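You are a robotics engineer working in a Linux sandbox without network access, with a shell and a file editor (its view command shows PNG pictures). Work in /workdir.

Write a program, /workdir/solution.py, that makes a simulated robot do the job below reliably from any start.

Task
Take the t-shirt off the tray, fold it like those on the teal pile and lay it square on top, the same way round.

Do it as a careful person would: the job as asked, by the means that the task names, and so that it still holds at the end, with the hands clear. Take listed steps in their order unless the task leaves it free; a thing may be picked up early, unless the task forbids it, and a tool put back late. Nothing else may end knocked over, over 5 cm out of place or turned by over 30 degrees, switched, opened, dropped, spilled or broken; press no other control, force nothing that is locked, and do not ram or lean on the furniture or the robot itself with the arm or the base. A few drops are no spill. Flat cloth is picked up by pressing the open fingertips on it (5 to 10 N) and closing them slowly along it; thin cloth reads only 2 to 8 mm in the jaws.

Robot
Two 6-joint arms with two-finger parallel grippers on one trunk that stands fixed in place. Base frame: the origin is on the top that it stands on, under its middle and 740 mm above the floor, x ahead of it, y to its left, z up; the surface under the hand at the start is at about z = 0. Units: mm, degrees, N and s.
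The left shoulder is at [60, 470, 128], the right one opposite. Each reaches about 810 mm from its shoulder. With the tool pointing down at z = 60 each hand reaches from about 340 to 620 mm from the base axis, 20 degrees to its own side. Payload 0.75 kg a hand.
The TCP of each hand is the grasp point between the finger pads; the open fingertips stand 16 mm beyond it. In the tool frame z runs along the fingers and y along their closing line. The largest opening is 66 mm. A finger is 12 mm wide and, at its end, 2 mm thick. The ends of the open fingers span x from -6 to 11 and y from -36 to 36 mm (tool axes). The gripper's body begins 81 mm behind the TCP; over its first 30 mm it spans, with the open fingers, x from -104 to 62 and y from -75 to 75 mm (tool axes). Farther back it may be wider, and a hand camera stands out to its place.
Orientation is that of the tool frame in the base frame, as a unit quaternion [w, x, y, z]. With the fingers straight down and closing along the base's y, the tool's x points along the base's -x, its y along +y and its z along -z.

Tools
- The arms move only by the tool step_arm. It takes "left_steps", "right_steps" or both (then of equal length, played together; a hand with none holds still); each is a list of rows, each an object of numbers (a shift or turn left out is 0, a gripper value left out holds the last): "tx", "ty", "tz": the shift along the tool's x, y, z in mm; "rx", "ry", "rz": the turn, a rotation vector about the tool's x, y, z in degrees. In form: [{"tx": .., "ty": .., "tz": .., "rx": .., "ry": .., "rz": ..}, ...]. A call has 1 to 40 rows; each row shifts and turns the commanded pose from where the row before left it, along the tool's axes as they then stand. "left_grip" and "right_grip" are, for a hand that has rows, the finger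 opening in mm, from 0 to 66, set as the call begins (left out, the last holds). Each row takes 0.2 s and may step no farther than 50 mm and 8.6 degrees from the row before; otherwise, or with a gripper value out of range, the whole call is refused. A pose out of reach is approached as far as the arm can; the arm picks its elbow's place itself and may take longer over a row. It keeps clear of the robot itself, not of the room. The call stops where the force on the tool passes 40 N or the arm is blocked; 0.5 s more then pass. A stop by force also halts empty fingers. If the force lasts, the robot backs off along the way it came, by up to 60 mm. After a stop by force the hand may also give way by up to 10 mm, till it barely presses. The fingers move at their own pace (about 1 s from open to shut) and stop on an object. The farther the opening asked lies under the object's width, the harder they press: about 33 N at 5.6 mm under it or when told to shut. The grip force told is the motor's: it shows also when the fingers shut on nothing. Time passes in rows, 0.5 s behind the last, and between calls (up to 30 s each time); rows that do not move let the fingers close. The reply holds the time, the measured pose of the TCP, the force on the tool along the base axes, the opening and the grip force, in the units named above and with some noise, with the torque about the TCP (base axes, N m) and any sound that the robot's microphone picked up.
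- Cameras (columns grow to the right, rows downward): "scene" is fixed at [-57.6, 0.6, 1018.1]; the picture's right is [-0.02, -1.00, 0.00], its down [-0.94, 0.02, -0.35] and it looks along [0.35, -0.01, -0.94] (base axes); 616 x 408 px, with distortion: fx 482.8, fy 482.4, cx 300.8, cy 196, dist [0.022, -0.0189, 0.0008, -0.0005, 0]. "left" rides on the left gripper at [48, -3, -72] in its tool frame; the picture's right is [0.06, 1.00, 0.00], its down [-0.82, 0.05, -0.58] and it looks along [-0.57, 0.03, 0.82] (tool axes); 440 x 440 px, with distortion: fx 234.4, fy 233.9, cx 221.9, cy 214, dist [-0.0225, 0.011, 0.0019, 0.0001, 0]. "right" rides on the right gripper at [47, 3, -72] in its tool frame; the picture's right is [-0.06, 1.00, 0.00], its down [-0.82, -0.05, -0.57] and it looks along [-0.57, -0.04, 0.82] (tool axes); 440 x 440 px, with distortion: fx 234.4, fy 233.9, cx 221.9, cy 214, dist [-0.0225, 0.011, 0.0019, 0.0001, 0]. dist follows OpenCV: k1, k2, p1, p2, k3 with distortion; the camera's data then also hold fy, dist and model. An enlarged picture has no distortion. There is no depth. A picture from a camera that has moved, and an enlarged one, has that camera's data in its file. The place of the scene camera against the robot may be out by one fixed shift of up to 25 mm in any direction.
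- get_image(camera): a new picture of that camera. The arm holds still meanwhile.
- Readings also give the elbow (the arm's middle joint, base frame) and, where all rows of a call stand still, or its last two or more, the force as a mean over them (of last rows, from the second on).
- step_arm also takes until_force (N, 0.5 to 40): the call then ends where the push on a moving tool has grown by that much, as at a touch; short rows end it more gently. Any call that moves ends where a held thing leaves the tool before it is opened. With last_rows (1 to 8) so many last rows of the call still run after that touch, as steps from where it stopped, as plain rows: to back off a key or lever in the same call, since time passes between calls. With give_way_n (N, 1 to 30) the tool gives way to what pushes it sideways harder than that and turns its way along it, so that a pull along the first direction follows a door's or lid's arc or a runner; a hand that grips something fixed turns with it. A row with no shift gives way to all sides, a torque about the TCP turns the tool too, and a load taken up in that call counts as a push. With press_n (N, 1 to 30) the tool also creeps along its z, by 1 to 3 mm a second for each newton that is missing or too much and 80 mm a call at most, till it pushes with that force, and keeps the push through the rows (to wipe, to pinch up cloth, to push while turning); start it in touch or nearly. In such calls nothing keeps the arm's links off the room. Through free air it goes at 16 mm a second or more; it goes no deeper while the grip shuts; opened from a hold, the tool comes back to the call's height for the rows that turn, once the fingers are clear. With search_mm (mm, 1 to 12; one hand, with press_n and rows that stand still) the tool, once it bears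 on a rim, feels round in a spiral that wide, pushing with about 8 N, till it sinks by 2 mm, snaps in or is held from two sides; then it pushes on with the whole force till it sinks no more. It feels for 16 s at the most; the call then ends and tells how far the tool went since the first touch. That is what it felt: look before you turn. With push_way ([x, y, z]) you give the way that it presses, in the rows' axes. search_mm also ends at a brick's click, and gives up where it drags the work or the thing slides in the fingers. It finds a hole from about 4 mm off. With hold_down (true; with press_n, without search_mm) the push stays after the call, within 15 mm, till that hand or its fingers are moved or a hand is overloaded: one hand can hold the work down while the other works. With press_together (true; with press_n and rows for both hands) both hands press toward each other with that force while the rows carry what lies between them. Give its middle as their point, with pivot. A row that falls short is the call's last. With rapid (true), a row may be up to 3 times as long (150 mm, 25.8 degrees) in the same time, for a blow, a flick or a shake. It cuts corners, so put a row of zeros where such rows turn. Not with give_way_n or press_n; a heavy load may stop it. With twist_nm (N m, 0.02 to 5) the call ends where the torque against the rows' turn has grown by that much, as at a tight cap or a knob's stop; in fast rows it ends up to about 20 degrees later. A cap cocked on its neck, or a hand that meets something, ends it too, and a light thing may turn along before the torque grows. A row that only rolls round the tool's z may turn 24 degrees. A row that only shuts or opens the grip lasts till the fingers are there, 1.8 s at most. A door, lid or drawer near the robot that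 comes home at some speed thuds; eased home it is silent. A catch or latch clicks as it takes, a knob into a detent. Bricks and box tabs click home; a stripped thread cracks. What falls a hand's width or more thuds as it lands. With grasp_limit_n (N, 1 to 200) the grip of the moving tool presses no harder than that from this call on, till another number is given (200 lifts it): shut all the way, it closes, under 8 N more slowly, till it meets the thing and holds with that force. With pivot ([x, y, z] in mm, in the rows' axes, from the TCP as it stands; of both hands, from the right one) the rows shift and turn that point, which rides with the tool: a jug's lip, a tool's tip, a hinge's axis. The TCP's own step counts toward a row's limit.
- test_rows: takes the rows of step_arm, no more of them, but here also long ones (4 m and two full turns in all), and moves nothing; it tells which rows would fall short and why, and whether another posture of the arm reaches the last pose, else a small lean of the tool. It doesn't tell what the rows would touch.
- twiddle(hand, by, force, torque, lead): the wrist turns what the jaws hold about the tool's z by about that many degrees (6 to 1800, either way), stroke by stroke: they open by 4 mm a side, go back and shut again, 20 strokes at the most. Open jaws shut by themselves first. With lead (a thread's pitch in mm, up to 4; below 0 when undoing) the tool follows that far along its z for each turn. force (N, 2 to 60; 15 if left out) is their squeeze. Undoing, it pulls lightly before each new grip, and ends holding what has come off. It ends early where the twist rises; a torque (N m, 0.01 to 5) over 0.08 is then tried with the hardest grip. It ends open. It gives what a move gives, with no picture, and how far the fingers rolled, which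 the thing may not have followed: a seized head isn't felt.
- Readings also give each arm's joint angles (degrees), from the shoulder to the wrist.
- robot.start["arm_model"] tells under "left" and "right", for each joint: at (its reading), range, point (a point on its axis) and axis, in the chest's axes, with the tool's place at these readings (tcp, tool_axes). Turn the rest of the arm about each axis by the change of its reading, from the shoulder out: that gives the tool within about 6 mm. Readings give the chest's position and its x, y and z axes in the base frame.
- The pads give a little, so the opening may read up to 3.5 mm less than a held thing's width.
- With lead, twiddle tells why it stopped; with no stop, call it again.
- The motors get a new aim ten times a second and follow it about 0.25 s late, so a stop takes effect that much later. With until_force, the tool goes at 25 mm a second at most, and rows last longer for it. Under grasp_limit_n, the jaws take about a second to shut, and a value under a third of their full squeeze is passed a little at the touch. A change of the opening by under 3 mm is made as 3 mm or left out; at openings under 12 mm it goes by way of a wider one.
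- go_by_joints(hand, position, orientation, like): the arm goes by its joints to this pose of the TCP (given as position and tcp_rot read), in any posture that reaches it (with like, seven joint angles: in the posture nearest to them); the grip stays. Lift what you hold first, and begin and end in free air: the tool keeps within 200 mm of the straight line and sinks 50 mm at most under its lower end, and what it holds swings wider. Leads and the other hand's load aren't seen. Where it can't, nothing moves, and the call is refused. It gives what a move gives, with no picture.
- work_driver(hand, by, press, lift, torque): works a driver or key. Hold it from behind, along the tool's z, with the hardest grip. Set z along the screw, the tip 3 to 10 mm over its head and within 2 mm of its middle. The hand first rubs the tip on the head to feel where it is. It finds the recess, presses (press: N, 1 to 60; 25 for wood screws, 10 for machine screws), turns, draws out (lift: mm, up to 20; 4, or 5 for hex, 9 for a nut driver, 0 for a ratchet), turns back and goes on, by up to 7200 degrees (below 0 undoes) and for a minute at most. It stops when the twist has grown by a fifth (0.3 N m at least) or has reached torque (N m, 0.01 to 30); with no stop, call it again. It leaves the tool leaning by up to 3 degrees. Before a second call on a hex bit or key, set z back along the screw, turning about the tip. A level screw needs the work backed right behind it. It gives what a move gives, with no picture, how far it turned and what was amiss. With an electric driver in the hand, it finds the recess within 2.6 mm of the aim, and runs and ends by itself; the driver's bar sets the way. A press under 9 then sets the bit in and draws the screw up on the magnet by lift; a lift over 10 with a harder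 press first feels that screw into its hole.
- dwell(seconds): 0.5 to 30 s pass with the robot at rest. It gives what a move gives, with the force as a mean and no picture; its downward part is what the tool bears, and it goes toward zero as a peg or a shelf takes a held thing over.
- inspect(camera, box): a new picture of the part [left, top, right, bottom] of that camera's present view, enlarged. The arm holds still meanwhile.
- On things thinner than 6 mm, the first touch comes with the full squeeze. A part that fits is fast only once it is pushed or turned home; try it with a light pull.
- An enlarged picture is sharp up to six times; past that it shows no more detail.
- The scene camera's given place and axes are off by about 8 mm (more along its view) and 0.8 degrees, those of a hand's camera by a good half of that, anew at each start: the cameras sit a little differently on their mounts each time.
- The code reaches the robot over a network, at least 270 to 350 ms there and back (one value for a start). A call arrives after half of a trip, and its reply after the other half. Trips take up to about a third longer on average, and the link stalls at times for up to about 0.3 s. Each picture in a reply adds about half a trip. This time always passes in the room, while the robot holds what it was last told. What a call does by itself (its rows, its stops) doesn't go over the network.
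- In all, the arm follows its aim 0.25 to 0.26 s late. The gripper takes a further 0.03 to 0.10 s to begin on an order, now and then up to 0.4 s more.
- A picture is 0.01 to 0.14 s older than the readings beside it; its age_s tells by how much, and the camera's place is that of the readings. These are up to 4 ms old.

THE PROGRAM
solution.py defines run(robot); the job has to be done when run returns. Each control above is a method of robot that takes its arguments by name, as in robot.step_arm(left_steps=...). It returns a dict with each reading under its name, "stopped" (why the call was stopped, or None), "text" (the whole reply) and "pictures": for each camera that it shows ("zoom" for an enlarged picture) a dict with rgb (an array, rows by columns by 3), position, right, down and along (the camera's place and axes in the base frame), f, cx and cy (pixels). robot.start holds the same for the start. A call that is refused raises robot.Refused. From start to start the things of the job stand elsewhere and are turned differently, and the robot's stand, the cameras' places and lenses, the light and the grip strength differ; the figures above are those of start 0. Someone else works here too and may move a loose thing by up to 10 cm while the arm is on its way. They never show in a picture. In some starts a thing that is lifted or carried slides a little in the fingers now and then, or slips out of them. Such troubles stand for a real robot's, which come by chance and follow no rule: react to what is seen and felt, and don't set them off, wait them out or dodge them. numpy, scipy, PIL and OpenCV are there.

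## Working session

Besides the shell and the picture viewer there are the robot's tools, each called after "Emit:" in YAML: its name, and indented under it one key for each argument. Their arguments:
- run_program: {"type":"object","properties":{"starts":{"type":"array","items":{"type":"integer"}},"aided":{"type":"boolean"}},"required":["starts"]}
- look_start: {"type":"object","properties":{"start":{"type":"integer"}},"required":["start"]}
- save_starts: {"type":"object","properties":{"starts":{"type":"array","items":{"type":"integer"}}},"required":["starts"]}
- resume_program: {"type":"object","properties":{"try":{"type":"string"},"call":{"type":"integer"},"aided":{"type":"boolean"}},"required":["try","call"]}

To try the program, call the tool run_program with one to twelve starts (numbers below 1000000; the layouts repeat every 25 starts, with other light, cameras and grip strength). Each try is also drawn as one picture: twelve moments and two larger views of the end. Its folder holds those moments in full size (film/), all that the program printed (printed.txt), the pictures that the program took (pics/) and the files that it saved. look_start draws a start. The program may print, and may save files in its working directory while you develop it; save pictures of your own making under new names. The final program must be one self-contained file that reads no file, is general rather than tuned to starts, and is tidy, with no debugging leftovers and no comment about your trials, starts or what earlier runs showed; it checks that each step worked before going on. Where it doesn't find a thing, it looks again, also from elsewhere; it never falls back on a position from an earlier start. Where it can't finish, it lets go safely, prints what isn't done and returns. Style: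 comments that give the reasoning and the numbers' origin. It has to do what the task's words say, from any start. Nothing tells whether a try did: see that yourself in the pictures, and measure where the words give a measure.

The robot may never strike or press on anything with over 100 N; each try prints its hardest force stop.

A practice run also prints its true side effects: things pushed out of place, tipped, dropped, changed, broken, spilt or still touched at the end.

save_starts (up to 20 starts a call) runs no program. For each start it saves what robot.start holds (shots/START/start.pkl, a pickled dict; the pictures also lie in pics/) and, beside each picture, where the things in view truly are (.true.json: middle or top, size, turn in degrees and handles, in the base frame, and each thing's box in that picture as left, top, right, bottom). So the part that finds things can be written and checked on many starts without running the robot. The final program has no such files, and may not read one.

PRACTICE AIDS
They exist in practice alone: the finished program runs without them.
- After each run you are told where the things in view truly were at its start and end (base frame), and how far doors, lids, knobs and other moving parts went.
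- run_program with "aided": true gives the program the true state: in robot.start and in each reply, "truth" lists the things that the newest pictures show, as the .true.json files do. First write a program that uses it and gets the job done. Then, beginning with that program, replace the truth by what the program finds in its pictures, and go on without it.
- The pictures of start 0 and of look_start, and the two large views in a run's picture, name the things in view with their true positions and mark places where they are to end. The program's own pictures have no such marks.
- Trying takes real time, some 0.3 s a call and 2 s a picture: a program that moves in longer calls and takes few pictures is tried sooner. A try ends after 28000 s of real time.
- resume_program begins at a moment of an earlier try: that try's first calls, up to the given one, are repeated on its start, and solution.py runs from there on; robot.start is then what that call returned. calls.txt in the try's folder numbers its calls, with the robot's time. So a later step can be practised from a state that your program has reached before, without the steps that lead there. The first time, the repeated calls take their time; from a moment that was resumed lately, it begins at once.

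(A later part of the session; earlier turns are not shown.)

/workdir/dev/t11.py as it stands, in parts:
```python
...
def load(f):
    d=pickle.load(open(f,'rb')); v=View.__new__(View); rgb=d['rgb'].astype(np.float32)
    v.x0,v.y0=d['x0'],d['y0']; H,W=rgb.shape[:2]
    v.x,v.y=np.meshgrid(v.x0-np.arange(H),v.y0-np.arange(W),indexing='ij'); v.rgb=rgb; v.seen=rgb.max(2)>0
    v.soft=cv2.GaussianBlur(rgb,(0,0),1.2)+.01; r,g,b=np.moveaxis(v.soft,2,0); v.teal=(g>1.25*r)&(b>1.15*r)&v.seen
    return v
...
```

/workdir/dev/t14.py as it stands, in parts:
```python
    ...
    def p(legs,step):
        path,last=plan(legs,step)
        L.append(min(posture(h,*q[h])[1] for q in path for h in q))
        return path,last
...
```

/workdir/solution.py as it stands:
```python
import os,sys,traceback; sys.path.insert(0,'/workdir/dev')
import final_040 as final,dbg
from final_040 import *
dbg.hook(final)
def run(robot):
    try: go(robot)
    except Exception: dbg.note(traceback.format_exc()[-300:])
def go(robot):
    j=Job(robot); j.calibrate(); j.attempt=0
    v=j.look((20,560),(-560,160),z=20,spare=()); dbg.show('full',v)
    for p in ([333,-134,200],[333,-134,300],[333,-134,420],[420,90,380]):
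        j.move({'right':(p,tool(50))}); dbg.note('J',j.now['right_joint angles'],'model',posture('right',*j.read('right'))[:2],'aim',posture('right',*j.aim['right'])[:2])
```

```bash
cd /workdir; wc -l dev/part2.py; sed -n 1,330p dev/part2.py
```

```text
650 dev/part2.py


class Grips(Rig):
    """Pinching cloth, letting go of it, and trying a step again."""

    attempt = 0        # failed tries of the step that was begun last
    unsettled = False  # a step broke off, so the hands may be anywhere and hold anything
    pile_out = False   # the pile stands beside the working place

    def press(self, hands, force, rows=6, **options):
        self.move({h: self.goal[h] for h in hands} | {"rows": rows}, press_n=force, **options)

    def touch(self, hands, force, **options):
        """Creeps on until the fingertips rest on something; the joints sag too much to trust a height."""
        for rows in (8, 5, 5, 5, 5, 5):
            before = {h: self.read(h)[0] for h in hands}
            self.press(hands, force, rows, **options)
            if all(dist(self.read(h)[0], before[h]) < 5 or self.now[h + "_contact_force"][2] > 7 for h in hands):
                return

    def grasp(self, hands, force=5):
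        """Presses the open fingertips on the cloth and shuts them along it. Friction adds some newtons to the force."""
        self.touch(hands, force)
        self.press(hands, force, grip={h: 0 for h in hands})
        self.adopt(hands)
        self.check(hands)

    def holds(self, hand):
        """Empty fingers shut to 0; one layer of cloth reads under a millimetre, a bunch of it far more."""
        return 0.2 < self.now[hand + "_finger_gap"] < 22

    def check(self, hands=HANDS):
        if not all(map(self.holds, hands)):
            raise Trouble("there is nothing in the fingers")

    def approach(self, poses, opening, floor=0.0, hover=75.0):
        """Brings the open fingertips 16 mm over their spots, half of that back along tilted fingers, which creep forward."""
        self.move(self.above(poses, hover), {h: (at(xy, hover), rot) for h, (xy, rot) in poses.items()},
                  {h: (at(xy, floor + 16) - 8 * rot[:, 2] * [1, 1, 0], rot) for h, (xy, rot) in poses.items()} | {"step": 20},
                  grip={h: opening for h in poses})

    def pinch(self, spots, opening=44, floor=0.0, tilt=0.0, hover=75.0):
        """Takes the cloth at a (place, yaw) for each given hand."""
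        poses = {h: (on_table(h, xy), pinch_pose(h, xy, yaw, tilt)) for h, (xy, yaw) in spots.items()}
        if any(rot is None for _, rot in poses.values()):
            raise Trouble("the cloth is out of reach")
        self.approach(poses, opening, floor, hover)
        self.grasp(list(spots))

    def raise_hands(self):
        self.move(self.above(HANDS, 105))
        self.check()

    def release(self, hands=HANDS, opening=40):
        self.move({"rows": 2}, grip={h: opening for h in hands})

    def set_down(self, hand):
        """Lifts what one hand holds clear of the table and trails it down, away from both the tray and the pile."""
        y, end = (-110, -110) if self.pile_out else (90, 160)
        rot = tool(-SIDE[hand] * 50)
        self.move(self.above([hand], 420), *[{hand: (point, rot)} for point in ([420, y, 380], [420, y, 300], [150, end, 60])])

    def clear_hands(self):
        """Lets go without dropping anything: what hangs in the air is first lowered to the table."""
        holding = [h for h in HANDS if self.holds(h)]
        empty = [h for h in HANDS if h not in holding]
        if empty:
            self.release(empty)
            self.park(empty)
        if not holding:
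            return
        z = max(self.tip(h)[2] for h in holding)
        if z > 100 and empty:
            self.set_down(*holding)
        elif z > 100:
            half = np.clip(dist(self.tip("left"), self.tip("right")) / 2 - 15, 75, 200)
            self.move(pair(400, MIDDLE, z, half), pair(200, MIDDLE, 70, half))
        self.release(holding)
        self.park(holding)

    def retry(self, tries, step, *arguments):
        """Runs a step, each try beginning with empty hands; raises the last try's fault."""
        for attempt in range(tries):
            try:
                if self.unsettled:
                    self.clear_hands()
                    self.unsettled = False
                self.attempt = attempt
                return step(*arguments)
            except FAULTS as fault:
                print(f"{self.now['clock']:.0f} s, {step.__name__.replace('_', ' ')}: {fault}")
                note("TROUBLE", step.__name__, fault)  #D
                self.unsettled = True
                if attempt == tries - 1:
                    raise


# ---------------------------------------------------------------- the job

class Job(Grips):
    # Right of the sleeve of a shirt that is spread at MIDDLE, and ahead of the right arm's foot.
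    TRAY_ASIDE = Frame([365, -490], 0)

    pile = pile_home = tray = tray_home = packet = None
    stacked = False  # the shirt lies on the pile
    strict = True    # a fold that is not neat is made again

    def cloth(self, view):
        """The shirt: the largest teal patch outside the pile. Seen aslant, the pile's top shows shifted along it."""
        uv = np.abs(self.pile.uv(np.stack([view.x, view.y], -1)))
        return solid(view.teal & np.any(uv > PILE_SIZE / 2 + [40, 15], -1))

    def find_shirt(self):
        view = self.look(tiles=2)
        return view, self.cloth(view)

    # ------------------------------------------------------------ tray

    def find_tray(self):
        """The tray is the large grey patch: bluer than the wood, and unlike a shadow no darker."""
        area = (20, 560), (-560, 160)
        view = self.look(*area, z=20, spare=())
        if self.attempt > 1:
            view = View(view.cams + self.lookout("right", -200), 20, *area)
        r, g, b = np.moveaxis(view.soft, 2, 0)
        wood = np.median(view.soft[(r > 1.25 * b) & view.seen], 0)
        grey = (b / r > 1.22 * wood[2] / wood[0]) & (b > 0.9 * wood[2]) & view.seen & ~view.teal
        mask = largest(ndimage.binary_opening(ndimage.binary_fill_holes(grey) & (view.x < 515), np.ones((9, 9))))
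        if mask.sum() < 60000:
            raise Trouble("the tray is not in sight")
        self.tray = view.rectangle(mask)
        show("tray", view, lines=[self.tray.box]); note("tray", self.tray.origin, round(self.tray.angle, 1), self.tray.size)  #D
        if np.all(np.abs(self.tray.uv(view.points(view.teal))) < self.tray.size / 2, 1).sum() > 4000:
            raise Trouble("the shirt is still on the tray")

    def carry_off(self, spot, floor):
        hand = "left" if spot[1] > 100 else "right"
        self.pinch({hand: (spot, -SIDE[hand] * 50)}, opening=60, floor=floor, hover=130)
        self.set_down(hand)
        self.check([hand])
        self.release([hand], 50)
        self.park([hand])

    def lift_heap(self, floor):
        view = self.look()
        mask = self.cloth(view)
        self.carry_off(view.inside(mask, view.points(mask).mean(0) - [15, 0], 25), floor)

    def unload_tray(self):
        self.lift_heap(25)
        self.find_tray()

    def slide_tray(self, goal):
        """Draws the tray by its right rim, which is 22 mm high; a corner in the way keeps it off the right arm's foot."""
        def rim(frame, z):
            return {"right": (at(frame.xy(0, 3 - self.tray_home.size[1] / 2), z), tool(frame.angle))}

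        start = self.tray
        corner = [Frame([self.TRAY_ASIDE.origin[0], self.tray_home.origin[1] - 40], 0)] if self.TRAY_ASIDE in (start, goal) else []
        self.move(rim(start, 90), rim(start, 12) | {"step": 25}, grip={"right": 40})
        try:
            self.move({}, grip={"right": 0})
            self.check(["right"])
            self.move(*[rim(stop, 15) for stop in corner + [goal]], step=30)
            self.tray = goal
        finally:
            self.move({}, grip={"right": 30})
            self.park(["right"])

    def clear_tray(self):
        self.find_tray()
        self.tray_home = self.tray_home or self.tray
        self.slide_tray(self.TRAY_ASIDE)

    def return_tray(self):
        if self.tray is self.TRAY_ASIDE and self.attempt < 2:
            self.slide_tray(self.tray_home)
        self.find_tray()
        if dist(self.tray.origin, self.tray_home.origin) > 20 or abs(self.tray.angle - self.tray_home.angle) > 8:
            self.slide_tray(self.tray_home)
            raise Trouble("the tray is not back in its place")

    # ------------------------------------------------------------ spreading the shirt out
    # Hung by one corner, the shirt shows the opposite one lowest. Hung by those two, it shows a third. So the hands get
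    # to both sleeves, which brings out the hem; and hung by the hem's corners it can be drawn flat over the table's edge.

    def draw_out(self, spot):
        """The left hand hangs the shirt by a spot and trails it down in a line; returns a pinch at the line's free end."""
        y = 130 if self.in_view([320, 200, 0]) else 50

        def left_hand(*points):
            return [{"left": ([320, v, z], tool(-50))} for v, z in points]

        for _ in range(3):
            self.pinch({"left": spot})
            # 560 mm up, little of the shirt's 650 mm diagonal is left on the table; its end stays put on the way down.
            self.move(self.above(["left"], 150), *left_hand((y, 560)), {"rows": 2},
                      *left_hand((y - 30, 515), (y + 70, 405), (y + 270, 205)))
            self.check(["left"])
            view = self.look(spare=["right"])
            spot = view.far_end(self.cloth(view), way(-90))
            show("line", view, spot[0])  #D
            if spot[0][1] < y + 60 and pinch_pose("right", *spot) is not None:
                return spot
            # A short line means that the hand is far from a corner: lay it within reach and begin from its other end.
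            self.move(*left_hand((y + 150, 400), (-100, 400), (-100, 230), (150, 50)))
            self.release(["left"], 50)
            self.park(["left"])
            view, mask = self.find_shirt()
            spot = view.far_end(mask, way(-90))
            show("line", view, spot[0])  #D
        raise Trouble("no corner of the shirt comes free")

    def next_grip(self, view, mask, held):
        """With the shirt spread from two held corners: which hand moves to which spot, and what the hands then hold."""
        outline = Outline(view, mask)
        hem, corner = outline.fit(BOTTOM), outline.hem_corner()

        def free(point):
            return all(dist(point, xy) > 70 for xy in held.values())

        def tip_near(point, outward):
            return view.far_end(mask & view.near(point, 70), outward)

        note("grip?", round(hem.score, 2), corner is not None)  #D
        # Two thirds of a pattern part rarely fit by chance; but a hem corner looks much like a sleeve's end.
        if hem.score > 0.66 and all(free(hem.xy(LENGTH, s * HALF_WIDTH)) for s in (1, -1)):
            return None, None, "shaken"
        for sleeve in sorted((outline.fit(SLEEVE, side) for side in (1, -1)), key=lambda frame: -frame.score):
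            note("grip? sleeve", round(sleeve.score, 2))  #D
            end = sleeve.xy(SLEEVE_TIP[0], sleeve.side * SLEEVE_TIP[1])
            if sleeve.score > (0.8 if corner else 0.66) and free(end):
                spot = tip_near(end, way(sleeve.angle + sleeve.side * 105))
                # The hand on the collar's side holds the other sleeve only if it is nearly a sleeve span away.
                hand = "right" if sleeve.origin[1] < spot[0][1] else "left"
                hand, grip = (OTHER[hand], "sleeves") if dist(spot[0], held[hand]) > 375 else (hand, "diagonal")
                if pinch_pose(hand, *spot) is not None:
                    return hand, spot, grip
        if corner:
            spot, hand = tip_near(*corner), max(HANDS, key=lambda h: dist(held[h], corner[0]))
            if pinch_pose(hand, *spot) is not None:
                return hand, spot, "hem"
        # Else the likeliest sleeve is the sharper of the two far corners.
        points = view.points(mask)
        farthest = points[:, 0].max()
        loose = mask & (view.x > farthest - 130) & (np.abs(view.y) < 170)
        ends = {h: view.far_end(loose, way(SIDE[h] * 42)) for h in HANDS}

        def bluntness(hand):
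            xy, inward = ends[hand]
            return xy[0] < farthest - 80, np.sum(mask & view.near(xy - 16 * way(inward), 50))

        hand = min(HANDS, key=bluntness)
        return hand, ends[hand], "sleeves"

    def shake_out(self, spot):
        """Works from one spot to a hold on both sleeves or both hem corners, and lays the shirt down from there."""
        self.pinch({"right": self.draw_out(spot)})
        for _ in range(3):
            self.raise_hands()
            self.move(spread(420, 400), spread(430, 360), spread(170, 100, forward=20), pair(150, 0, 34, 240, 0, 35))
            self.check()
            held = {h: self.tip(h)[:2] for h in HANDS}
            view = self.look(spare=())
            if view.hidden_side() == "left":
                self.release(["left"], 50)
                view = self.look(spare=["left"])
            mask = self.cloth(view)
            hand, spot, grip = self.next_grip(view, mask, held)
            note("diag", hand, grip); show("diag", view, *([spot[0]] if spot else []))  #D
            if hand is None:
                break
            self.release([hand], 50)
            self.pinch({h: (view.inside(mask, held[h], 12), 90) for h in HANDS if not self.holds(h)} | {hand: spot})
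            if grip == "hem":
                return self.hang_by_hem(HALF_WIDTH - 20)
            if grip == "sleeves":
                return self.hang_by_sleeves(240)
        self.release()
        self.park()
        return "shaken"

    def hang_by_sleeves(self, half):
        """The hem touches down near the robot and the shirt is laid away from it, so the hem ends within easy reach."""
        self.raise_hands()
        self.move(*[spread(x, z, half=half) for x, z in ((250, 450), (125, 430), (125, 375), (210, 270), (440, 70), (505, 32))])
        self.release()
        self.park()
        return "sleeves"

    def hang_by_hem(self, half):
        """The shirt hangs free beyond the far edge and is drawn in over it, which strokes it flat and opens the sleeves."""
        self.raise_hands()
        self.move(*[pair(x, MIDDLE, z, half) for x, z in ((350, 300), (380, 540), (530, 505), (555, 420), (480, 240))],
                  pair(330, MIDDLE, 85, half, forward=10), pair(134, MIDDLE, 42, half), pair(100, MIDDLE, 28, half) | {"step": 20})
        self.check()
        self.release(opening=44)
        self.move(pair(88, MIDDLE, 70, half), step=20)
        self.park()
        return "hem"

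    def spread_out(self, view, mask, shirt, face_up, done):
        """One step toward a flat shirt, chosen by what shows and by the steps done so far; returns the step's name."""
        if done[-2:] == ["missed"] * 2:
            self.lift_heap(0)
            return "moved"
        stuck = done[-4:] == ["sleeves", "hem"] * 2 or done[-3:] == ["hem"] * 3 or (shirt and shirt.sleeve < HALF_WIDTH + 25)
        if shirt and not stuck:
            spots = {h: view.far_end(mask & (view.x > 380), way(SIDE[h] * 75)) for h in HANDS}
            self.pinch(spots)
            return self.hang_by_sleeves(min(240, dist(spots["left"][0], spots["right"][0]) / 2 - 8))
        hem = Outline(view, mask).fit(BOTTOM)
        note("hem fit", round(hem.score, 2), round(hem.angle))  #D
        if hem.score > 0.57:
            # Each hem corner has its hand, or the shirt would come to lie face up.
            s = 1 if face_up else -1
            corners = [view.inside(mask, hem.xy(LENGTH - 15, s * SIDE[h] * (HALF_WIDTH - 20)), 13) for h in HANDS]
            crossed = corners[0][1] < corners[1][1] - 100
            if not (stuck or crossed) and all(pinch_pose(h, p, 0, 15) is not None and p[0] < 525 for h, p in zip(HANDS, corners)):
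                self.pinch({h: (p, hem.angle + 90) for h, p in zip(HANDS, corners)}, opening=36, tilt=15)
                return self.hang_by_hem(dist(*corners) / 2 + 4)
            corner = view.inside(mask, hem.xy(LENGTH, s * HALF_WIDTH), 12)
            if pinch_pose("left", corner, 0) is not None and corner[0] < 520:
                return self.shake_out((corner, hem.angle + s * 45))
        angles = (135, 90) if done[-1:] == ["hem"] else (-15, 40, 90)
        ends = [view.far_end(mask & (view.x < 525), way(angle)) for angle in angles]
        return self.shake_out(next((end for end in ends if 260 < dist(end[0], SHOULDER["left"][:2]) < 700), ends[-1]))

    def flatten(self, done):
        """Spreads the shirt until it is ready to fold, asking a millimetre less after each try past the fourth."""
```

```bash
cd /workdir; sed -n 331,720p dev/part2.py
```

```text
        for count in range(16):
            if self.now["clock"] > GIVE_UP_AFTER:
                break
            try:
                view, mask = self.retry(1, self.find_shirt)
                face_up = view.printed(mask).sum() > 500
                note("flatten", done, mask.sum(), "print", view.printed(mask).sum()); show("state", view)  #D
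                # A flat shirt covers about 170 000 mm².
                laid = done[-1:] == ["hem"] and mask.sum() > 135000 and not face_up
                shirt = measure_laid(view.points(mask)) if laid else None
                if shirt and ready_to_fold(shirt, max(count - 4, 0)):
                    return shirt
                done.append(self.retry(1, self.spread_out, view, mask, shirt, face_up, done))
            except FAULTS:
                done.append("missed")
        raise Trouble("the shirt would not lie flat")

    # ------------------------------------------------------------ folding
    # Places are (u, w) here: w is the distance from the shirt's middle toward the hand that works.

    def shirt_points(self, shirt):
        view = self.look(ys=(-400, 260))
        show("side", view)  #D
        return shirt.uv(view.points(self.cloth(view)))

    def turn_in(self, hand, shirt, held, end, stretch, wanted):
        """Carries a point of the edge over to the end, then draws it on until the fold is as near the middle as wanted."""
        s, start = SIDE[hand], tool(shirt.angle + 180)
        # The fingers close across the edge, so that it hinges between them instead of twisting.
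        self.approach({hand: (on_table(hand, shirt.xy(held * [1, -s])), start)}, 36)
        self.grasp([hand])
        floor = min(self.tip(hand)[2], 12)

        def arc(share, beyond=0.0, up=0.0):
            # Three quarters as high as a half circle, so that the flap never lifts the body; and higher by the arm's sag.
            u, w = held + (end - held) * (1 - np.cos(np.pi * share)) / 2
            xy = on_table(hand, shirt.xy(u, -s * (w - beyond)))
            sag = np.clip((dist(xy, SHOULDER[hand][:2]) - 450) / 12, 4, 20)
            z = floor + sag + up + 8 + 10 * share + 0.375 * (held[1] - end[1]) * np.sin(np.pi * share)
            return {hand: (at(xy, z), turn([s * np.radians(20 * share), 0, 0]) @ start)}

        self.move(*[arc(share) for share in np.linspace(0, 1, 7)[1:]], step=25)
        self.check([hand])
        beyond = 0
        for _ in range(3):
            view = self.look(ys=(-400, 260), spare=())
            u, w = (shirt.uv(view.points(ndimage.binary_opening(view.teal, iterations=2))) * [1, -s]).T
            excess = w[(u > stretch[0]) & (u < stretch[1])].max() - wanted
            show("hold", view); note("excess", round(excess), beyond)  #D
            if excess < 3:
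                break
            # A fold moves half as far as the edge that is drawn.
            beyond = min(beyond + min(1.8 * excess, 35), end[1] + 60)
            self.move(arc(1, beyond), step=15)
        # The fingers slide off inward: lifted straight up, the one under the flap would open it again.
        self.release([hand], 24)
        self.move(arc(1, beyond + 42, 5), step=15)
        self.park([hand])

    def fold_sleeve(self, hand, shirt):
        """Mirrors the sleeve's tip about a line 4 mm outside the pile's edge; the fold's roundness takes up the rest."""
        deeper = 8 * self.attempt
        uw = self.shirt_points(shirt) * [1, -SIDE[hand]]
        sleeve = uw[(uw[:, 0] > 60) & (uw[:, 0] < 170)]
        held = sleeve[sleeve[:, 1] > sleeve[:, 1].max() - 20 - deeper].mean(0)
        note("sleeve", hand, held)  #D
        if held[1] > PILE_WIDTH / 2 + 10:
            self.turn_in(hand, shirt, held, np.array([held[0] - 5, PILE_WIDTH + 9 - held[1]]), (20, 200), PILE_WIDTH / 2 - 2)

    def fold_corner(self, hand, shirt):
        """Brings the hem's corner nearly to the middle: it springs part way open when the shirt hangs, and must not show."""
        deeper = 6 * self.attempt
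        uw = self.shirt_points(shirt) * [1, -SIDE[hand]]
        outer = uw[(uw[:, 0] > 380) & (uw[:, 1] > 60)]
        corner = outer[np.argmax(outer.sum(1))]
        u = extent(uw, 0, corner[1] - 25)[1] - 15 - deeper
        held = np.array([u, extent(uw, 1, u - 5, 6)[1] - 12 - deeper])
        end = np.array([max(u, extent(uw, 0, 30)[1] - 15) + 3, 14])
        note("corner", hand, held, end)  #D
        if held[1] > PILE_WIDTH / 2 - 20:
            self.turn_in(hand, shirt, held, end, (420, 480), HALF_WIDTH / 2 - 2)

    def halve(self, shirt):
        """Both hands carry the hem, with the turned-in corners, over to the shoulders."""
        deeper = 10 * self.attempt
        uv = self.shirt_points(shirt)
        widths = np.array([np.ptp(extent(uv, 1, u)) for u in (60, 150, 250, 350, 440)])
        note("strip", [extent(uv, 1, u).round().tolist() for u in (60, 150, 250, 350, 440)], widths)  #D
        if self.strict and not (widths[:3].max() > PILE_WIDTH - 25 and widths.max() < PILE_WIDTH + 11 and widths.min() > 140):
            raise Trouble("the sides are not folded straight")
        at_top, hem = extent(uv, 1, 60).mean(), extent(uv, 1, 435)
        at_hem, half = hem.mean(), max(np.ptp(hem) / 2 - 21, 55)
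        across = {h: at_hem - SIDE[h] * half for h in HANDS}
        spots = {h: on_table(h, shirt.xy(extent(uv, 0, v)[1] - 16 - deeper, v)) for h, v in across.items()}
        self.pinch({h: (xy, shirt.angle + 90) for h, xy in spots.items()}, opening=36, tilt=33)
        floor = {h: min(self.tip(h)[2], 12) for h in HANDS}
        # The round fold of four layers takes up 16 mm of the pile's length.
        line = PILE_LENGTH + 16

        def arc(share, beyond=0.0, up=0.0):
            # Taut on the way; spreading again at the touchdown wipes the drooping corners inward.
            wider = np.interp(share, [0, 0.25, 0.6, 0.875, 1], [0, 6, 6, -14, 9])
            leg = {}
            for h in HANDS:
                radius = shirt.uv(spots[h])[0] - line
                xy = shirt.xy(line + radius * np.cos(np.pi * share) - beyond,
                              at_hem + (at_top - at_hem) * share - SIDE[h] * (half + wider))
                z = floor[h] + 10 + up + 22 * share + 0.8 * radius * np.sin(np.pi * share)
                leg[h] = at(xy, z), tool(shirt.angle + SIDE[h] * 90, 33)
            return leg

        self.move(*[arc(share) for share in np.linspace(0, 1, 9)[1:]], step=30)
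        self.release(opening=30)
        self.move(arc(1, 35), arc(1, 40, 60), step=15)
        self.park()

    def find_packet(self):
        left = self.packet.box[:, 1].max() + 8 if self.pile_out else MIDDLE + 200
        view = self.look((180, 620), (MIDDLE - 200, left), z=12)
        mask = solid(view.teal)
        self.packet = view.rectangle(mask)
        show("packet", view, lines=[self.packet.box])  #D
        return view.points(mask)

    def fold(self, shirt):
        for hand in HANDS:
            self.retry(3, self.fold_sleeve, hand, shirt)
            self.retry(3, self.fold_corner, hand, shirt)
        self.retry(3, self.halve, shirt)
        # The sloping shoulders and the neck leave about a tenth of the rectangle empty.
        filled = len(self.find_packet()) / self.packet.size.prod()
        note("packet", self.packet.origin, round(self.packet.angle, 1), self.packet.size, "fill", round(filled, 2))  #D
        if np.abs(self.packet.size - PILE_SIZE).max() > (21 if self.strict else 50) or self.strict and filled < 0.84:
            raise Trouble("the folded shirt is not square")

    # ------------------------------------------------------------ pile

    def find_pile(self, top=PILE_TOP, beyond=330):
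        """The pile stands outside the scene camera's view, so the left hand looks, from another place at each try."""
        found = footprint(self.lookout("left", (400, 480, 300)[self.attempt % 3]), top, beyond)
        if np.abs(found.size - PILE_SIZE).max() > 45:
            raise Trouble("the pile does not stand free and in full view")
        self.pile = found

    def push_pile(self, goal):
        """Both open fingertips push low on the pile's side, so that it can neither turn nor shear."""
        s = np.sign(goal.origin[1] - self.pile.origin[1])
        # The pile goes where the fingertips face; on the way out it trails them by some degrees.
        steer = np.clip(s * (goal.origin[0] - self.pile.origin[0]) / 6, -8, 8)
        rot = tool(s * 90 - steer + (7 if s > 0 else 0), 12)
        start, behind = self.pile.xy(0, -s * (PILE_WIDTH / 2 + 45)), goal.xy(0, -s * (PILE_WIDTH / 2 + 2))
        self.approach({"left": (start, rot)}, 66, hover=170)
        self.touch(["left"], 2, push_way=(self.aim["left"][1].T @ -UP).tolist())
        self.adopt(["left"])
        # Just off the table; and rising where the arm reaches out, since sagging fingertips would dig in.
        z = self.tip("left")[2] + 4
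        self.move({"left": (at(start, z), rot)}, {"left": (at(behind, z if s > 0 else z + 6), rot)}, step=15)
        self.move({"left": (at(behind - [0, s * 30], 30), rot)}, {"left": (at(behind - [0, s * 45], 170), rot)})
        self.park(["left"])
        self.pile = goal

    def fetch_pile(self):
        edge = self.packet.box[:, 1].max()
        self.find_pile(beyond=edge + 8)
        self.pile_home = self.pile_home or self.pile
        self.pile_out = True
        goal = Frame([self.pile_home.origin[0], edge + 25 + PILE_WIDTH / 2], 0)
        self.push_pile(goal)
        view = self.look((100, 540), (edge + 8, edge + 330), PILE_TOP)
        self.pile = footprint(view.cams, PILE_TOP, edge + 8)
        if dist(self.pile.origin, goal.origin) > 40 or np.abs(self.pile.size - PILE_SIZE).max() > 30:
            raise Trouble("the pile has not come along")
        # The logo lies in the half away from the collar.
        note("pile print", find_print(view, self.pile))  #D
        if find_print(view, self.pile)[0][0] + NECK_TO_LOGO < 0:
            raise Trouble("the pile's collars point away from the robot")

    def clear_pile(self):
        """Takes the shirt off the pile and out of the way of the hand that is to push."""
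        for _ in range(4):
            view = self.look()
            uv = self.pile.uv(np.stack([view.x, view.y], -1))
            loose = ndimage.binary_opening(view.teal & np.any(np.abs(uv) > PILE_SIZE / 2 + [30, 20], -1), iterations=3)
            in_the_way = loose & (uv[..., 1] > -PILE_WIDTH / 2 - 70)
            note("clear", loose.sum(), in_the_way.sum()); show("clear", view, mask=loose)  #D
            if loose.sum() > 15000 and in_the_way.sum() < 500:
                return
            if loose.sum() > 8000:
                self.carry_off(view.inside(largest(loose), self.pile.xy(0, -PILE_WIDTH / 2 - 80), 20), 0)
            else:
                self.carry_off(self.pile.origin, PILE_TOP + 15)
        raise Trouble("the shirt does not come off the pile")

    def return_pile(self):
        top = PILE_TOP + 25 * self.stacked
        if self.attempt:
            self.find_pile(top, 60)
        if dist(self.pile.origin, self.pile_home.origin) > 36:
            self.push_pile(self.pile_home)
            self.find_pile(top, 300)
        if dist(self.pile.origin, self.pile_home.origin) > 36:
            raise Trouble("the pile is not back in its place")
        self.pile_out = False

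    def restore_pile(self):
        if self.pile_out:
            if not self.stacked:
                self.retry(2, self.clear_pile)
            self.retry(4, self.return_pile)

    # ------------------------------------------------------------ stacking

    def take_packet(self, shirt, half):
        """Both hands take the fold, where one pinch holds all layers."""
        uv = shirt.uv(self.find_packet())
        middle = extent(uv, 1, extent(uv, 0, 0)[1] - 40).mean()
        across = {h: middle - SIDE[h] * (half - 2) for h in HANDS}
        self.approach({h: (shirt.xy(extent(uv, 0, v)[1] - 12, v), tool(shirt.angle + SIDE[h] * 90, 30))
                       for h, v in across.items()}, 44, hover=90)
        self.grasp(HANDS, 3)

    def view_pile(self, spare=HANDS):
        x, y = self.pile.origin
        view = self.look((x - 200, x + 200), (y - 200, y + 200), PILE_TOP * 1.5, spare=spare)
        show("placed" if spare else "held", view, lines=[self.pile.xy(np.array([[1, 1], [1, -1], [-1, -1], [-1, 1]]) * PILE_SIZE / 2)])  #D
        return view

    def place(self, shirt):
        """Hangs the shirt by its fold, touches its collar down at the pile's near edge and lays it away from the robot.

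        That turns the print up. While the hands still hold, the print tells if it must be hung and laid once more.
        """
        half = 74
        self.retry(2, self.take_packet, shirt, half)
        x, y = (self.tip("left") + self.tip("right"))[:2] / 2
        self.move(pair(x + 15, y, 90, half, 30), pair(x + 70, y, 210, half, 30), pair(x + 70, y, 340, half, 30), step=30)
        self.check()
        # The fingers hold 24 mm inside the fold. The lane ends under them; it aims right of the collar's place,
        # since the right arm sags more and so swings the hanging shirt to the left.
        length = PILE_LENGTH - 24
        lane = Frame(self.pile.xy(length - PILE_LENGTH / 2, 3), self.pile.angle + 2)
        sag = {h: 0.0 for h in HANDS}

        def over(along, height):
            return {h: (at(lane.xy(along - length, SIDE[h] * half), PILE_TOP + height + sag[h]),
                        tool(lane.angle - SIDE[h] * 90, 30 if h == "left" else 38)) for h in HANDS}

        # The hands start 25 mm short of the edge and go forward about as far as they sink, so that nothing drags.
        hanging = -25, length + 45
        way_down = (-25, length - 4), (20, length - 49), (75, length - 94), (140, 68), (length - 25, 36), (length, 25)
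        self.move(over(-25, length + 90), over(*hanging), {"rows": 2}, step=25)
        self.check()
        sag = {h: np.clip(self.tip(h)[2] - self.where(h)[0][2], 0, 30) for h in HANDS}
        for last in (False, False, True):
            self.move(*[over(*point) for point in way_down], step=15)
            self.check()
            miss = find_print(self.view_pile(spare=()), self.pile)[0] - [PILE_NECK - 2, 3]
            note("held", miss, round(lane.angle - self.pile.angle, 1))  #D
            if last or abs(miss[0]) < 16 and abs(miss[1]) < 9:
                break
            self.move(*[over(*point) for point in way_down[-2::-1]], over(*hanging), step=20)
            # A miss along the pile is shared between both ends; one across it is taken out at the collar alone.
            lane = Frame(lane.xy(np.clip(-miss[0] / 2, -6, 6), 0), lane.angle + np.clip(np.degrees(miss[1] / length), -7, 7))
            self.move(over(*hanging), {"rows": 2})
        self.release(opening=34)
        self.stacked = True
        self.move(over(length + 40, 28), over(length + 40, 85), step=15)
        self.park()

    def judge(self):
        """The task's measures: nothing out by over 15 mm, edges within 25 mm, and the collar in the middle on top."""
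        view = self.view_pile()
        neck, slant, spacing = find_print(view, self.pile)
        uv = self.pile.uv(footprint(view.cams, PILE_TOP + 25, 0).outline)
        # Per side, how far the outline passes the pile's. The thick fold at the far end shows 3 mm too far out.
        out = np.r_[uv.max(0) - [3, 0], -uv.min(0)] - np.tile(PILE_SIZE / 2, 2)
        note("judge", "neck", neck, "slant", round(slant, 1), "spacing", round(spacing, 1), out)  #D
        # A crease across the front would bring the lettering nearer to the logo.
        smooth = spacing > LOGO_TO_LETTERS - 6
        if out.max() > 15 or abs(neck[0] - PILE_NECK + 3) > 20 or abs(neck[1]) > 20 or abs(slant) > 9 or not smooth:
            raise Trouble(f"the shirt is not square on the pile (out by {out.max():.0f} mm, turned by {slant:.0f} degrees)")

    def fold_and_stack(self, rounds):
        again = self.attempt > 0
        self.strict = self.attempt < rounds - 1 and self.now["clock"] < LENIENT_AFTER
        if self.stacked and self.now["clock"] > LENIENT_AFTER + 500:
            raise Trouble("no time is left to fold the shirt again")
        self.stacked = False
        self.restore_pile()
        shirt = self.flatten(["hem"] if again else [])
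        self.fold(shirt)
        self.retry(3, self.fetch_pile)
        self.place(shirt)
        self.judge()

    def do_shirt(self):
        self.retry(2, self.calibrate)
        self.retry(3, self.find_pile)
        self.retry(5, self.unload_tray)
        self.retry(3, self.clear_tray)
        self.retry(6, self.fold_and_stack, 6)

    def restore_tray(self):
        if self.tray_home:
            self.retry(4, self.return_tray)

    def withdraw(self):
        self.retry(2, self.move, {h: ([200, SIDE[h] * 330, 330], tool(0)) for h in HANDS})


def run(robot):
    job = Job(robot)
    for step, failure in ((job.do_shirt, "the shirt does not lie neatly folded on the pile"),
                          (job.restore_pile, "the pile is not back in its place"),
                          (job.restore_tray, "the tray is not back in its place"),
                          (job.withdraw, "the hands are not drawn back")):
        try:
            step()
        except FAULTS as fault:
            print(f"Not done: {failure}. ({fault})")
```

```bash
cd /workdir; ls shots | wc -l; cat > dev/t15.py <<'E'
import pickle,glob,numpy as np
for k in sorted(int(p.split('/')[-1]) for p in glob.glob('/workdir/shots/*')):
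    s=pickle.load(open(f'/workdir/shots/{k}/start.pkl','rb'))
    c=s['pictures']['scene']
    print(k,np.round(c['position']),np.round(c['along'],2),round(c['f']),c['rgb'].shape)
E
python3 dev/t15.py; cat dev/t14.py; cat runs/037_start161/solution.py; cat dev/build.sh
```

```text
89
0 [-5.800e+01  1.000e+00  1.018e+03] [ 0.35 -0.01 -0.94] 483 (408, 616, 3)
1 [  30.  205. 1031.] [ 0.32 -0.07 -0.95] 560 (408, 616, 3)
2 [-24.  74. 998.] [ 0.33 -0.04 -0.94] 505 (408, 616, 3)
3 [ -40.   -6. 1057.] [ 0.34  0.01 -0.94] 493 (408, 616, 3)
4 [-78. -19. 976.] [ 0.4   0.04 -0.91] 521 (408, 616, 3)
5 [-38.  17. 992.] [ 0.35  0.   -0.94] 506 (408, 616, 3)
6 [  35.  155. 1045.] [ 0.28 -0.04 -0.96] 560 (408, 616, 3)
7 [  91.  -95. 1058.] [ 0.26  0.1  -0.96] 548 (408, 616, 3)
8 [ 178.   63. 1061.] [ 0.07  0.04 -1.  ] 469 (408, 616, 3)
9 [  84.  122. 1045.] [ 0.23 -0.05 -0.97] 486 (408, 616, 3)
10 [  11.  194. 1055.] [ 0.36 -0.16 -0.92] 503 (408, 616, 3)
11 [  57.  114. 1097.] [ 0.18  0.02 -0.98] 560 (408, 616, 3)
12 [ -79.   81. 1025.] [ 0.4  -0.08 -0.91] 486 (408, 616, 3)
13 [ 146.    7. 1086.] [ 0.17  0.01 -0.99] 456 (408, 616, 3)
14 [  89.    5. 1021.] [ 0.23  0.03 -0.97] 521 (408, 616, 3)
15 [ -19. -126. 1027.] [ 0.39  0.14 -0.91] 544 (408, 616, 3)
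16 [ -84.  -86. 1332.] [ 0.31  0.09 -0.94] 560 (408, 616, 3)
17 [ 135.   23. 1035.] [ 0.18  0.06 -0.98] 560 (408, 616, 3)
18 [  83.   12. 1059.] [ 0.2   0.02 -0.98] 456 (408, 616, 3)
19 [   6. -168. 1408.] [ 0.26  0.11 -0.96] 560 (408, 616, 3)
20 [  14.  -73. 1056.] [ 0.3   0.09 -0.95] 485 (408, 616, 3)
21 [ -48. -154. 1039.] [ 0.39  0.16 -0.91] 497 (408, 616, 3)
22 [ 104.   38. 1075.] [ 0.15 -0.04 -0.99] 460 (408, 616, 3)
23 [ 114.   98. 1072.] [ 0.16  0.04 -0.99] 560 (408, 616, 3)
24 [ -56.  159. 1016.] [ 0.43 -0.14 -0.89] 512 (408, 616, 3)
25 [ 191.  -58. 1095.] [ 0.04 -0.2  -0.98] 560 (408, 616, 3)
26 [ 116.  -31. 1077.] [ 0.22  0.03 -0.98] 483 (408, 616, 3)
27 [  24.  -42. 1021.] [ 0.3   0.05 -0.95] 516 (408, 616, 3)
28 [  26.   43. 1078.] [ 0.26 -0.02 -0.96] 480 (408, 616, 3)
29 [ 101.   28. 1067.] [ 0.16  0.08 -0.98] 560 (408, 616, 3)
30 [ 106.   26. 1033.] [ 0.19 -0.01 -0.98] 478 (408, 616, 3)
31 [ -17.  -14. 1063.] [ 0.29 -0.02 -0.96] 464 (408, 616, 3)
32 [  64.   23. 1074.] [ 0.2  -0.04 -0.98] 454 (408, 616, 3)
33 [ 178.   87. 1040.] [ 0.09  0.05 -0.99] 509 (408, 616, 3)
34 [  88.   93. 1092.] [ 0.26 -0.06 -0.96] 481 (408, 616, 3)
35 [-49.  92. 999.] [ 0.37 -0.05 -0.93] 512 (408, 616, 3)
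36 [ -46.   82. 1034.] [ 0.36 -0.04 -0.93] 488 (408, 616, 3)
37 [  73.   60. 1110.] [ 0.26 -0.08 -0.96] 485 (408, 616, 3)
38 [  45.   95. 1044.] [ 0.27 -0.08 -0.96] 486 (408, 616, 3)
39 [  -2.    4. 1057.] [ 0.28  0.03 -0.96] 461 (408, 616, 3)
40 [ 124.   88. 1034.] [ 0.14  0.04 -0.99] 552 (408, 616, 3)
41 [ 121.   14. 1096.] [ 0.15 -0.01 -0.99] 471 (408, 616, 3)
42 [  66.   44. 1114.] [ 0.19  0.07 -0.98] 560 (408, 616, 3)
43 [ -58. -200. 1055.] [ 0.43  0.15 -0.89] 518 (408, 616, 3)
44 [  81.  -17. 1046.] [ 0.24  0.05 -0.97] 531 (408, 616, 3)
45 [ -12.  -39. 1409.] [ 0.23  0.02 -0.97] 560 (408, 616, 3)
46 [ 125.  -33. 1098.] [ 0.21  0.01 -0.98] 454 (408, 616, 3)
47 [  87.  -64. 1106.] [ 0.24  0.03 -0.97] 470 (408, 616, 3)
48 [  88.  -30. 1096.] [ 0.24  0.01 -0.97] 450 (408, 616, 3)
49 [ -70.   12. 1379.] [ 0.27  0.02 -0.96] 560 (408, 616, 3)
50 [  76.   -8. 1076.] [ 0.24  0.02 -0.97] 475 (408, 616, 3)
51 [ -46.  160. 1052.] [ 0.4  -0.13 -0.91] 481 (408, 616, 3)
52 [ 140.  182. 1026.] [ 0.19 -0.07 -0.98] 560 (408, 616, 3)
53 [ -69.  115. 1022.] [ 0.4  -0.07 -0.91] 484 (408, 616, 3)
54 [  10.  -59. 1074.] [ 0.29  0.01 -0.96] 465 (408, 616, 3)
55 [  44.   41. 1050.] [ 0.24 -0.   -0.97] 497 (408, 616, 3)
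56 [  -4.  -27. 1038.] [ 0.31  0.06 -0.95] 480 (408, 616, 3)
57 [ 161.  113. 1069.] [ 0.17 -0.05 -0.98] 497 (408, 616, 3)
58 [ -96.  -37. 1015.] [ 0.4   0.02 -0.92] 495 (408, 616, 3)
59 [  24.  -67. 1007.] [ 0.31  0.08 -0.95] 548 (408, 616, 3)
60 [  32. -149. 1065.] [ 0.25 -0.1  -0.96] 560 (408, 616, 3)
61 [ -55.   62. 1032.] [ 0.36 -0.02 -0.93] 493 (408, 616, 3)
62 [-58. 143. 981.] [ 0.41 -0.09 -0.91] 528 (408, 616, 3)
63 [   5.  -27. 1399.] [ 0.24  0.04 -0.97] 560 (408, 616, 3)
64 [ 114.   94. 1038.] [ 0.16  0.03 -0.99] 558 (408, 616, 3)
65 [ -98.   80. 1365.] [ 0.29 -0.02 -0.96] 560 (408, 616, 3)
66 [ -38.  -74. 1440.] [ 0.24  0.05 -0.97] 560 (408, 616, 3)
67 [  21. -168. 1033.] [ 0.35  0.15 -0.92] 560 (408, 616, 3)
68 [ -19.   39. 1010.] [ 0.31 -0.02 -0.95] 492 (408, 616, 3)
69 [ 112.   50. 1042.] [ 0.19  0.01 -0.98] 494 (408, 616, 3)
70 [  41. -136. 1071.] [ 0.32  0.12 -0.94] 531 (408, 616, 3)
71 [  99.   11. 1103.] [ 0.17 -0.04 -0.99] 456 (408, 616, 3)
72 [ -53.  -24. 1022.] [ 0.38  0.05 -0.92] 516 (408, 616, 3)
73 [  50.  -63. 1039.] [ 0.27  0.06 -0.96] 524 (408, 616, 3)
74 [ 616.  -55. 1047.] [-0.39 -0.2  -0.9 ] 560 (408, 616, 3)
75 [  83. -131. 1042.] [ 0.3   0.16 -0.94] 560 (408, 616, 3)
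76 [  95.  -47. 1073.] [ 0.21  0.02 -0.98] 487 (408, 616, 3)
77 [  47. -131. 1056.] [ 0.33  0.13 -0.94] 530 (408, 616, 3)
78 [ -51. -173. 1337.] [ 0.31  0.16 -0.94] 560 (408, 616, 3)
79 [  20.  -44. 1074.] [ 0.3   0.03 -0.95] 484 (408, 616, 3)
80 [  16.  121. 1052.] [ 0.31 -0.07 -0.95] 472 (408, 616, 3)
81 [ -75.  -51. 1019.] [ 0.42  0.07 -0.91] 510 (408, 616, 3)
82 [ 130.  -58. 1122.] [ 0.15 -0.2  -0.97] 560 (408, 616, 3)
83 [  13.  222. 1392.] [ 0.28 -0.12 -0.95] 560 (408, 616, 3)
84 [ -29.   42. 1393.] [ 0.24  0.   -0.97] 560 (408, 616, 3)
85 [ -13.   72. 1068.] [ 0.31 -0.04 -0.95] 467 (408, 616, 3)
86 [ -94.  -43. 1390.] [ 0.31  0.04 -0.95] 560 (408, 616, 3)
87 [ 154.   83. 1082.] [ 0.1   0.04 -0.99] 522 (408, 616, 3)
160 [ 284. -291. 1024.] [-0.09  0.43 -0.9 ] 459 (408, 616, 3)
from mock import *
import final; from final import *
final.fingertip_pixel=lambda cam,tcp,rot: project(cam,tcp+rot@TIP)
import glob
for st in sorted(int(p.split('/')[-1]) for p in glob.glob('/workdir/shots/*'))[-1:]:
    m=Mock(st); j=Job(m); plan=j.plan; L=[]
    def p(legs,step):
        path,last=plan(legs,step)
        L.append(min(posture(h,*q[h])[1] for q in path for h in q))
        return path,last
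    j.plan=p; m.render=lambda c:c; j.calibrate(); print(st,np.round(L).astype(int))
import os,sys,traceback; sys.path.insert(0,'/workdir/dev')
import final_037 as final,dbg
dbg.hook(final)
Job=final.Job
judge,call=Job.judge,Job.call
def judged(j):
    try: judge(j)
    finally:
        dbg.note('TS',[t for t in j.truth or [] if t['name']=='teal t-shirt'],[(t['centre'],t['yaw']) for t in j.truth or [] if 'folded' in t['name']]); dbg.note('CK placed',j.n)
    dbg.note('GOOD')
def limited(j,name,**k):
    if j.now['clock']>1150: raise RuntimeError('late')
    return call(j,name,**k)
Job.judge,Job.call=judged,limited
def run(robot):
    try: final.run(robot)
    except Exception: dbg.note(traceback.format_exc()[-700:])
    dbg.note('END')
#!/bin/bash
cd /workdir/dev; cat part1.py part2.py > final.py; grep -v '#D$' final.py > clean.py; python3 -m pyflakes clean.py 2>/dev/null; python3 -c "import ast;ast.parse(open('clean.py').read())"; awk 'length>132{print FILENAME": "FNR": "length}' clean.py; wc -l clean.py
```

```bash
cd /workdir; cat dev/t11.py; ls runs | tail -30; cat dev/dbg.py
```

```text
import sys,glob,pickle,re; sys.path.insert(0,'/workdir/dev')
from final import *
def load(f):
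    d=pickle.load(open(f,'rb')); v=View.__new__(View); rgb=d['rgb'].astype(np.float32)
    v.x0,v.y0=d['x0'],d['y0']; H,W=rgb.shape[:2]
    v.x,v.y=np.meshgrid(v.x0-np.arange(H),v.y0-np.arange(W),indexing='ij'); v.rgb=rgb; v.seen=rgb.max(2)>0
    v.soft=cv2.GaussianBlur(rgb,(0,0),1.2)+.01; r,g,b=np.moveaxis(v.soft,2,0); v.teal=(g>1.25*r)&(b>1.15*r)&v.seen
    return v
if __name__=='__main__':
  for run in sorted(glob.glob('/workdir/runs/03[2-6]_start*')):
    for f in sorted(glob.glob(run+'/dbg/*footprint.pkl')):
        n=f.split('/')[-1][:3]
        if not glob.glob(f'{run}/dbg/{int(n)+1:03d}_packet.pkl'): continue
        v=load(f); m=solid(v.teal); fr=v.rectangle(m); ink=v.printed(m)
        try: r=find_print(v,fr)
        except Trouble as e: r=e
        print(f[14:],fr.origin.round(),fr.size.round(),ink.sum(),fr.uv(v.points(ink)).mean(0).round() if ink.sum() else None,r)
037_start160
037_start161
037_start162
037_start163
037_start164
037_start165
037_start166
037_start167
037_start168
037_start169
037_start170
037_start171
039_start148
039_start150
039_start151
039_start153
039_start157
039_start158
039_start160
039_start161
039_start162
039_start164
039_start165
039_start167
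040_start153
040_start158
040_start160
040_start162
040_start165
040_start166
"""development hooks: logging, drawings, checkpoints"""
import os,time,pickle,glob,numpy as np,cv2
T0=time.time(); CUR=[None]
np.set_printoptions(precision=1,suppress=True,linewidth=200)
def start_no(): return int(os.getcwd().split('start')[-1].split('_')[0])
def note(*a):
    r=CUR[0]
    with open('log.txt','a') as f: print(f"[{r.n} {r.now['clock']:.0f}s {time.time()-T0:.0f}r]" if r else '',*a,file=f)
def show(name,view,*marks,lines=(),mask=None):
    os.makedirs('dbg',exist_ok=True); r=CUR[0]; stem=f'dbg/{r.n:03d}_{name}'
    im=view.rgb*(110/max(np.median(view.rgb[view.seen]),1e-3)); im=np.clip(im,0,255).astype(np.uint8).copy()
    pickle.dump(dict(rgb=np.clip(view.rgb*(1 if view.rgb.max()>20 else 100),0,255).astype(np.uint8),x0=view.x0,y0=view.y0,truth=r.truth,tips={h:r.tip(h) for h in r.goal},scale=1 if view.rgb.max()>20 else 100),open(stem+'.pkl','wb'))
    P=lambda p:tuple(int(v) for v in view.px(np.asarray(p,float)[:2]))
    for a in range(-100,700,100):
        for b in range(-600,900,100): cv2.drawMarker(im,P([a,b]),(255,255,255) if b else (0,0,0),0,6)
    if mask is not None: cv2.drawContours(im,cv2.findContours(mask.astype(np.uint8),cv2.RETR_EXTERNAL,1)[0],-1,(255,0,255),1)
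    for l in lines: cv2.polylines(im,[np.int32(view.px(np.asarray(l)[:,:2]).round())],True,(255,255,0),1)
    for m in marks: cv2.circle(im,P(m),7,(255,0,0),2)
    for t in r.truth or []:
        if t['name']=='teal t-shirt':
            for s,p in zip('HHSSN',t['own_corners']+[t['neck']]):
                if p[2]<70: cv2.putText(im,s,(P(p)[0]-6,P(p)[1]+6),0,.6,(255,255,255),2)
    cv2.imwrite(stem+'.png',im[:,:,::-1])
def hook(*mods):
    for m in mods: m.note=note; m.show=show
    Rig=mods[0].Rig; old=Rig.call; init=Rig.__init__
    def __init__(s,robot):
        s.n=0; s.truth=robot.start.get('truth'); CUR[0]=s; init(s,robot)
    def call(s,name,**k):
        r=old(s,name,**k); s.n+=1
        if r.get('truth'): s.truth=r['truth']
        if name=='step_arm':
            x=[l for l in r['text'].split('\n') if not l.startswith(('left_','right_','chest','clock')) and 'joints allow' not in l]
            note('  ',*[f"{h[0]} {s.where(h)[0]} F{np.array(r[h+'_contact_force'])} g{r[h+'_finger_gap']}/{r[h+'_finger_force']:.0f}" for h in ('left','right') if h+'_steps' in k],*x)
        return r
    Rig.__init__=__init__; Rig.call=call
def save(s,name):
    d={k:v for k,v in s.__dict__.items() if k!='robot'}; pickle.dump(d,open(f'st_{s.n}.pkl','wb')); note('CK',name,'call',s.n,truth(s))
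def restore(cls,robot,path):
    s=cls.__new__(cls); s.__dict__.update(pickle.load(open(path,'rb'))); s.robot=robot; CUR[0]=s
    if 'left_position' in robot.start: s.now=robot.start
    return s
def truth(s):
    t=[t for t in s.truth or [] if t['name']=='teal t-shirt']
    return str({k:t[0].get(k) for k in ('own_corners','neck','lies_open','top_z')}).replace('.0','') if t else ''
```

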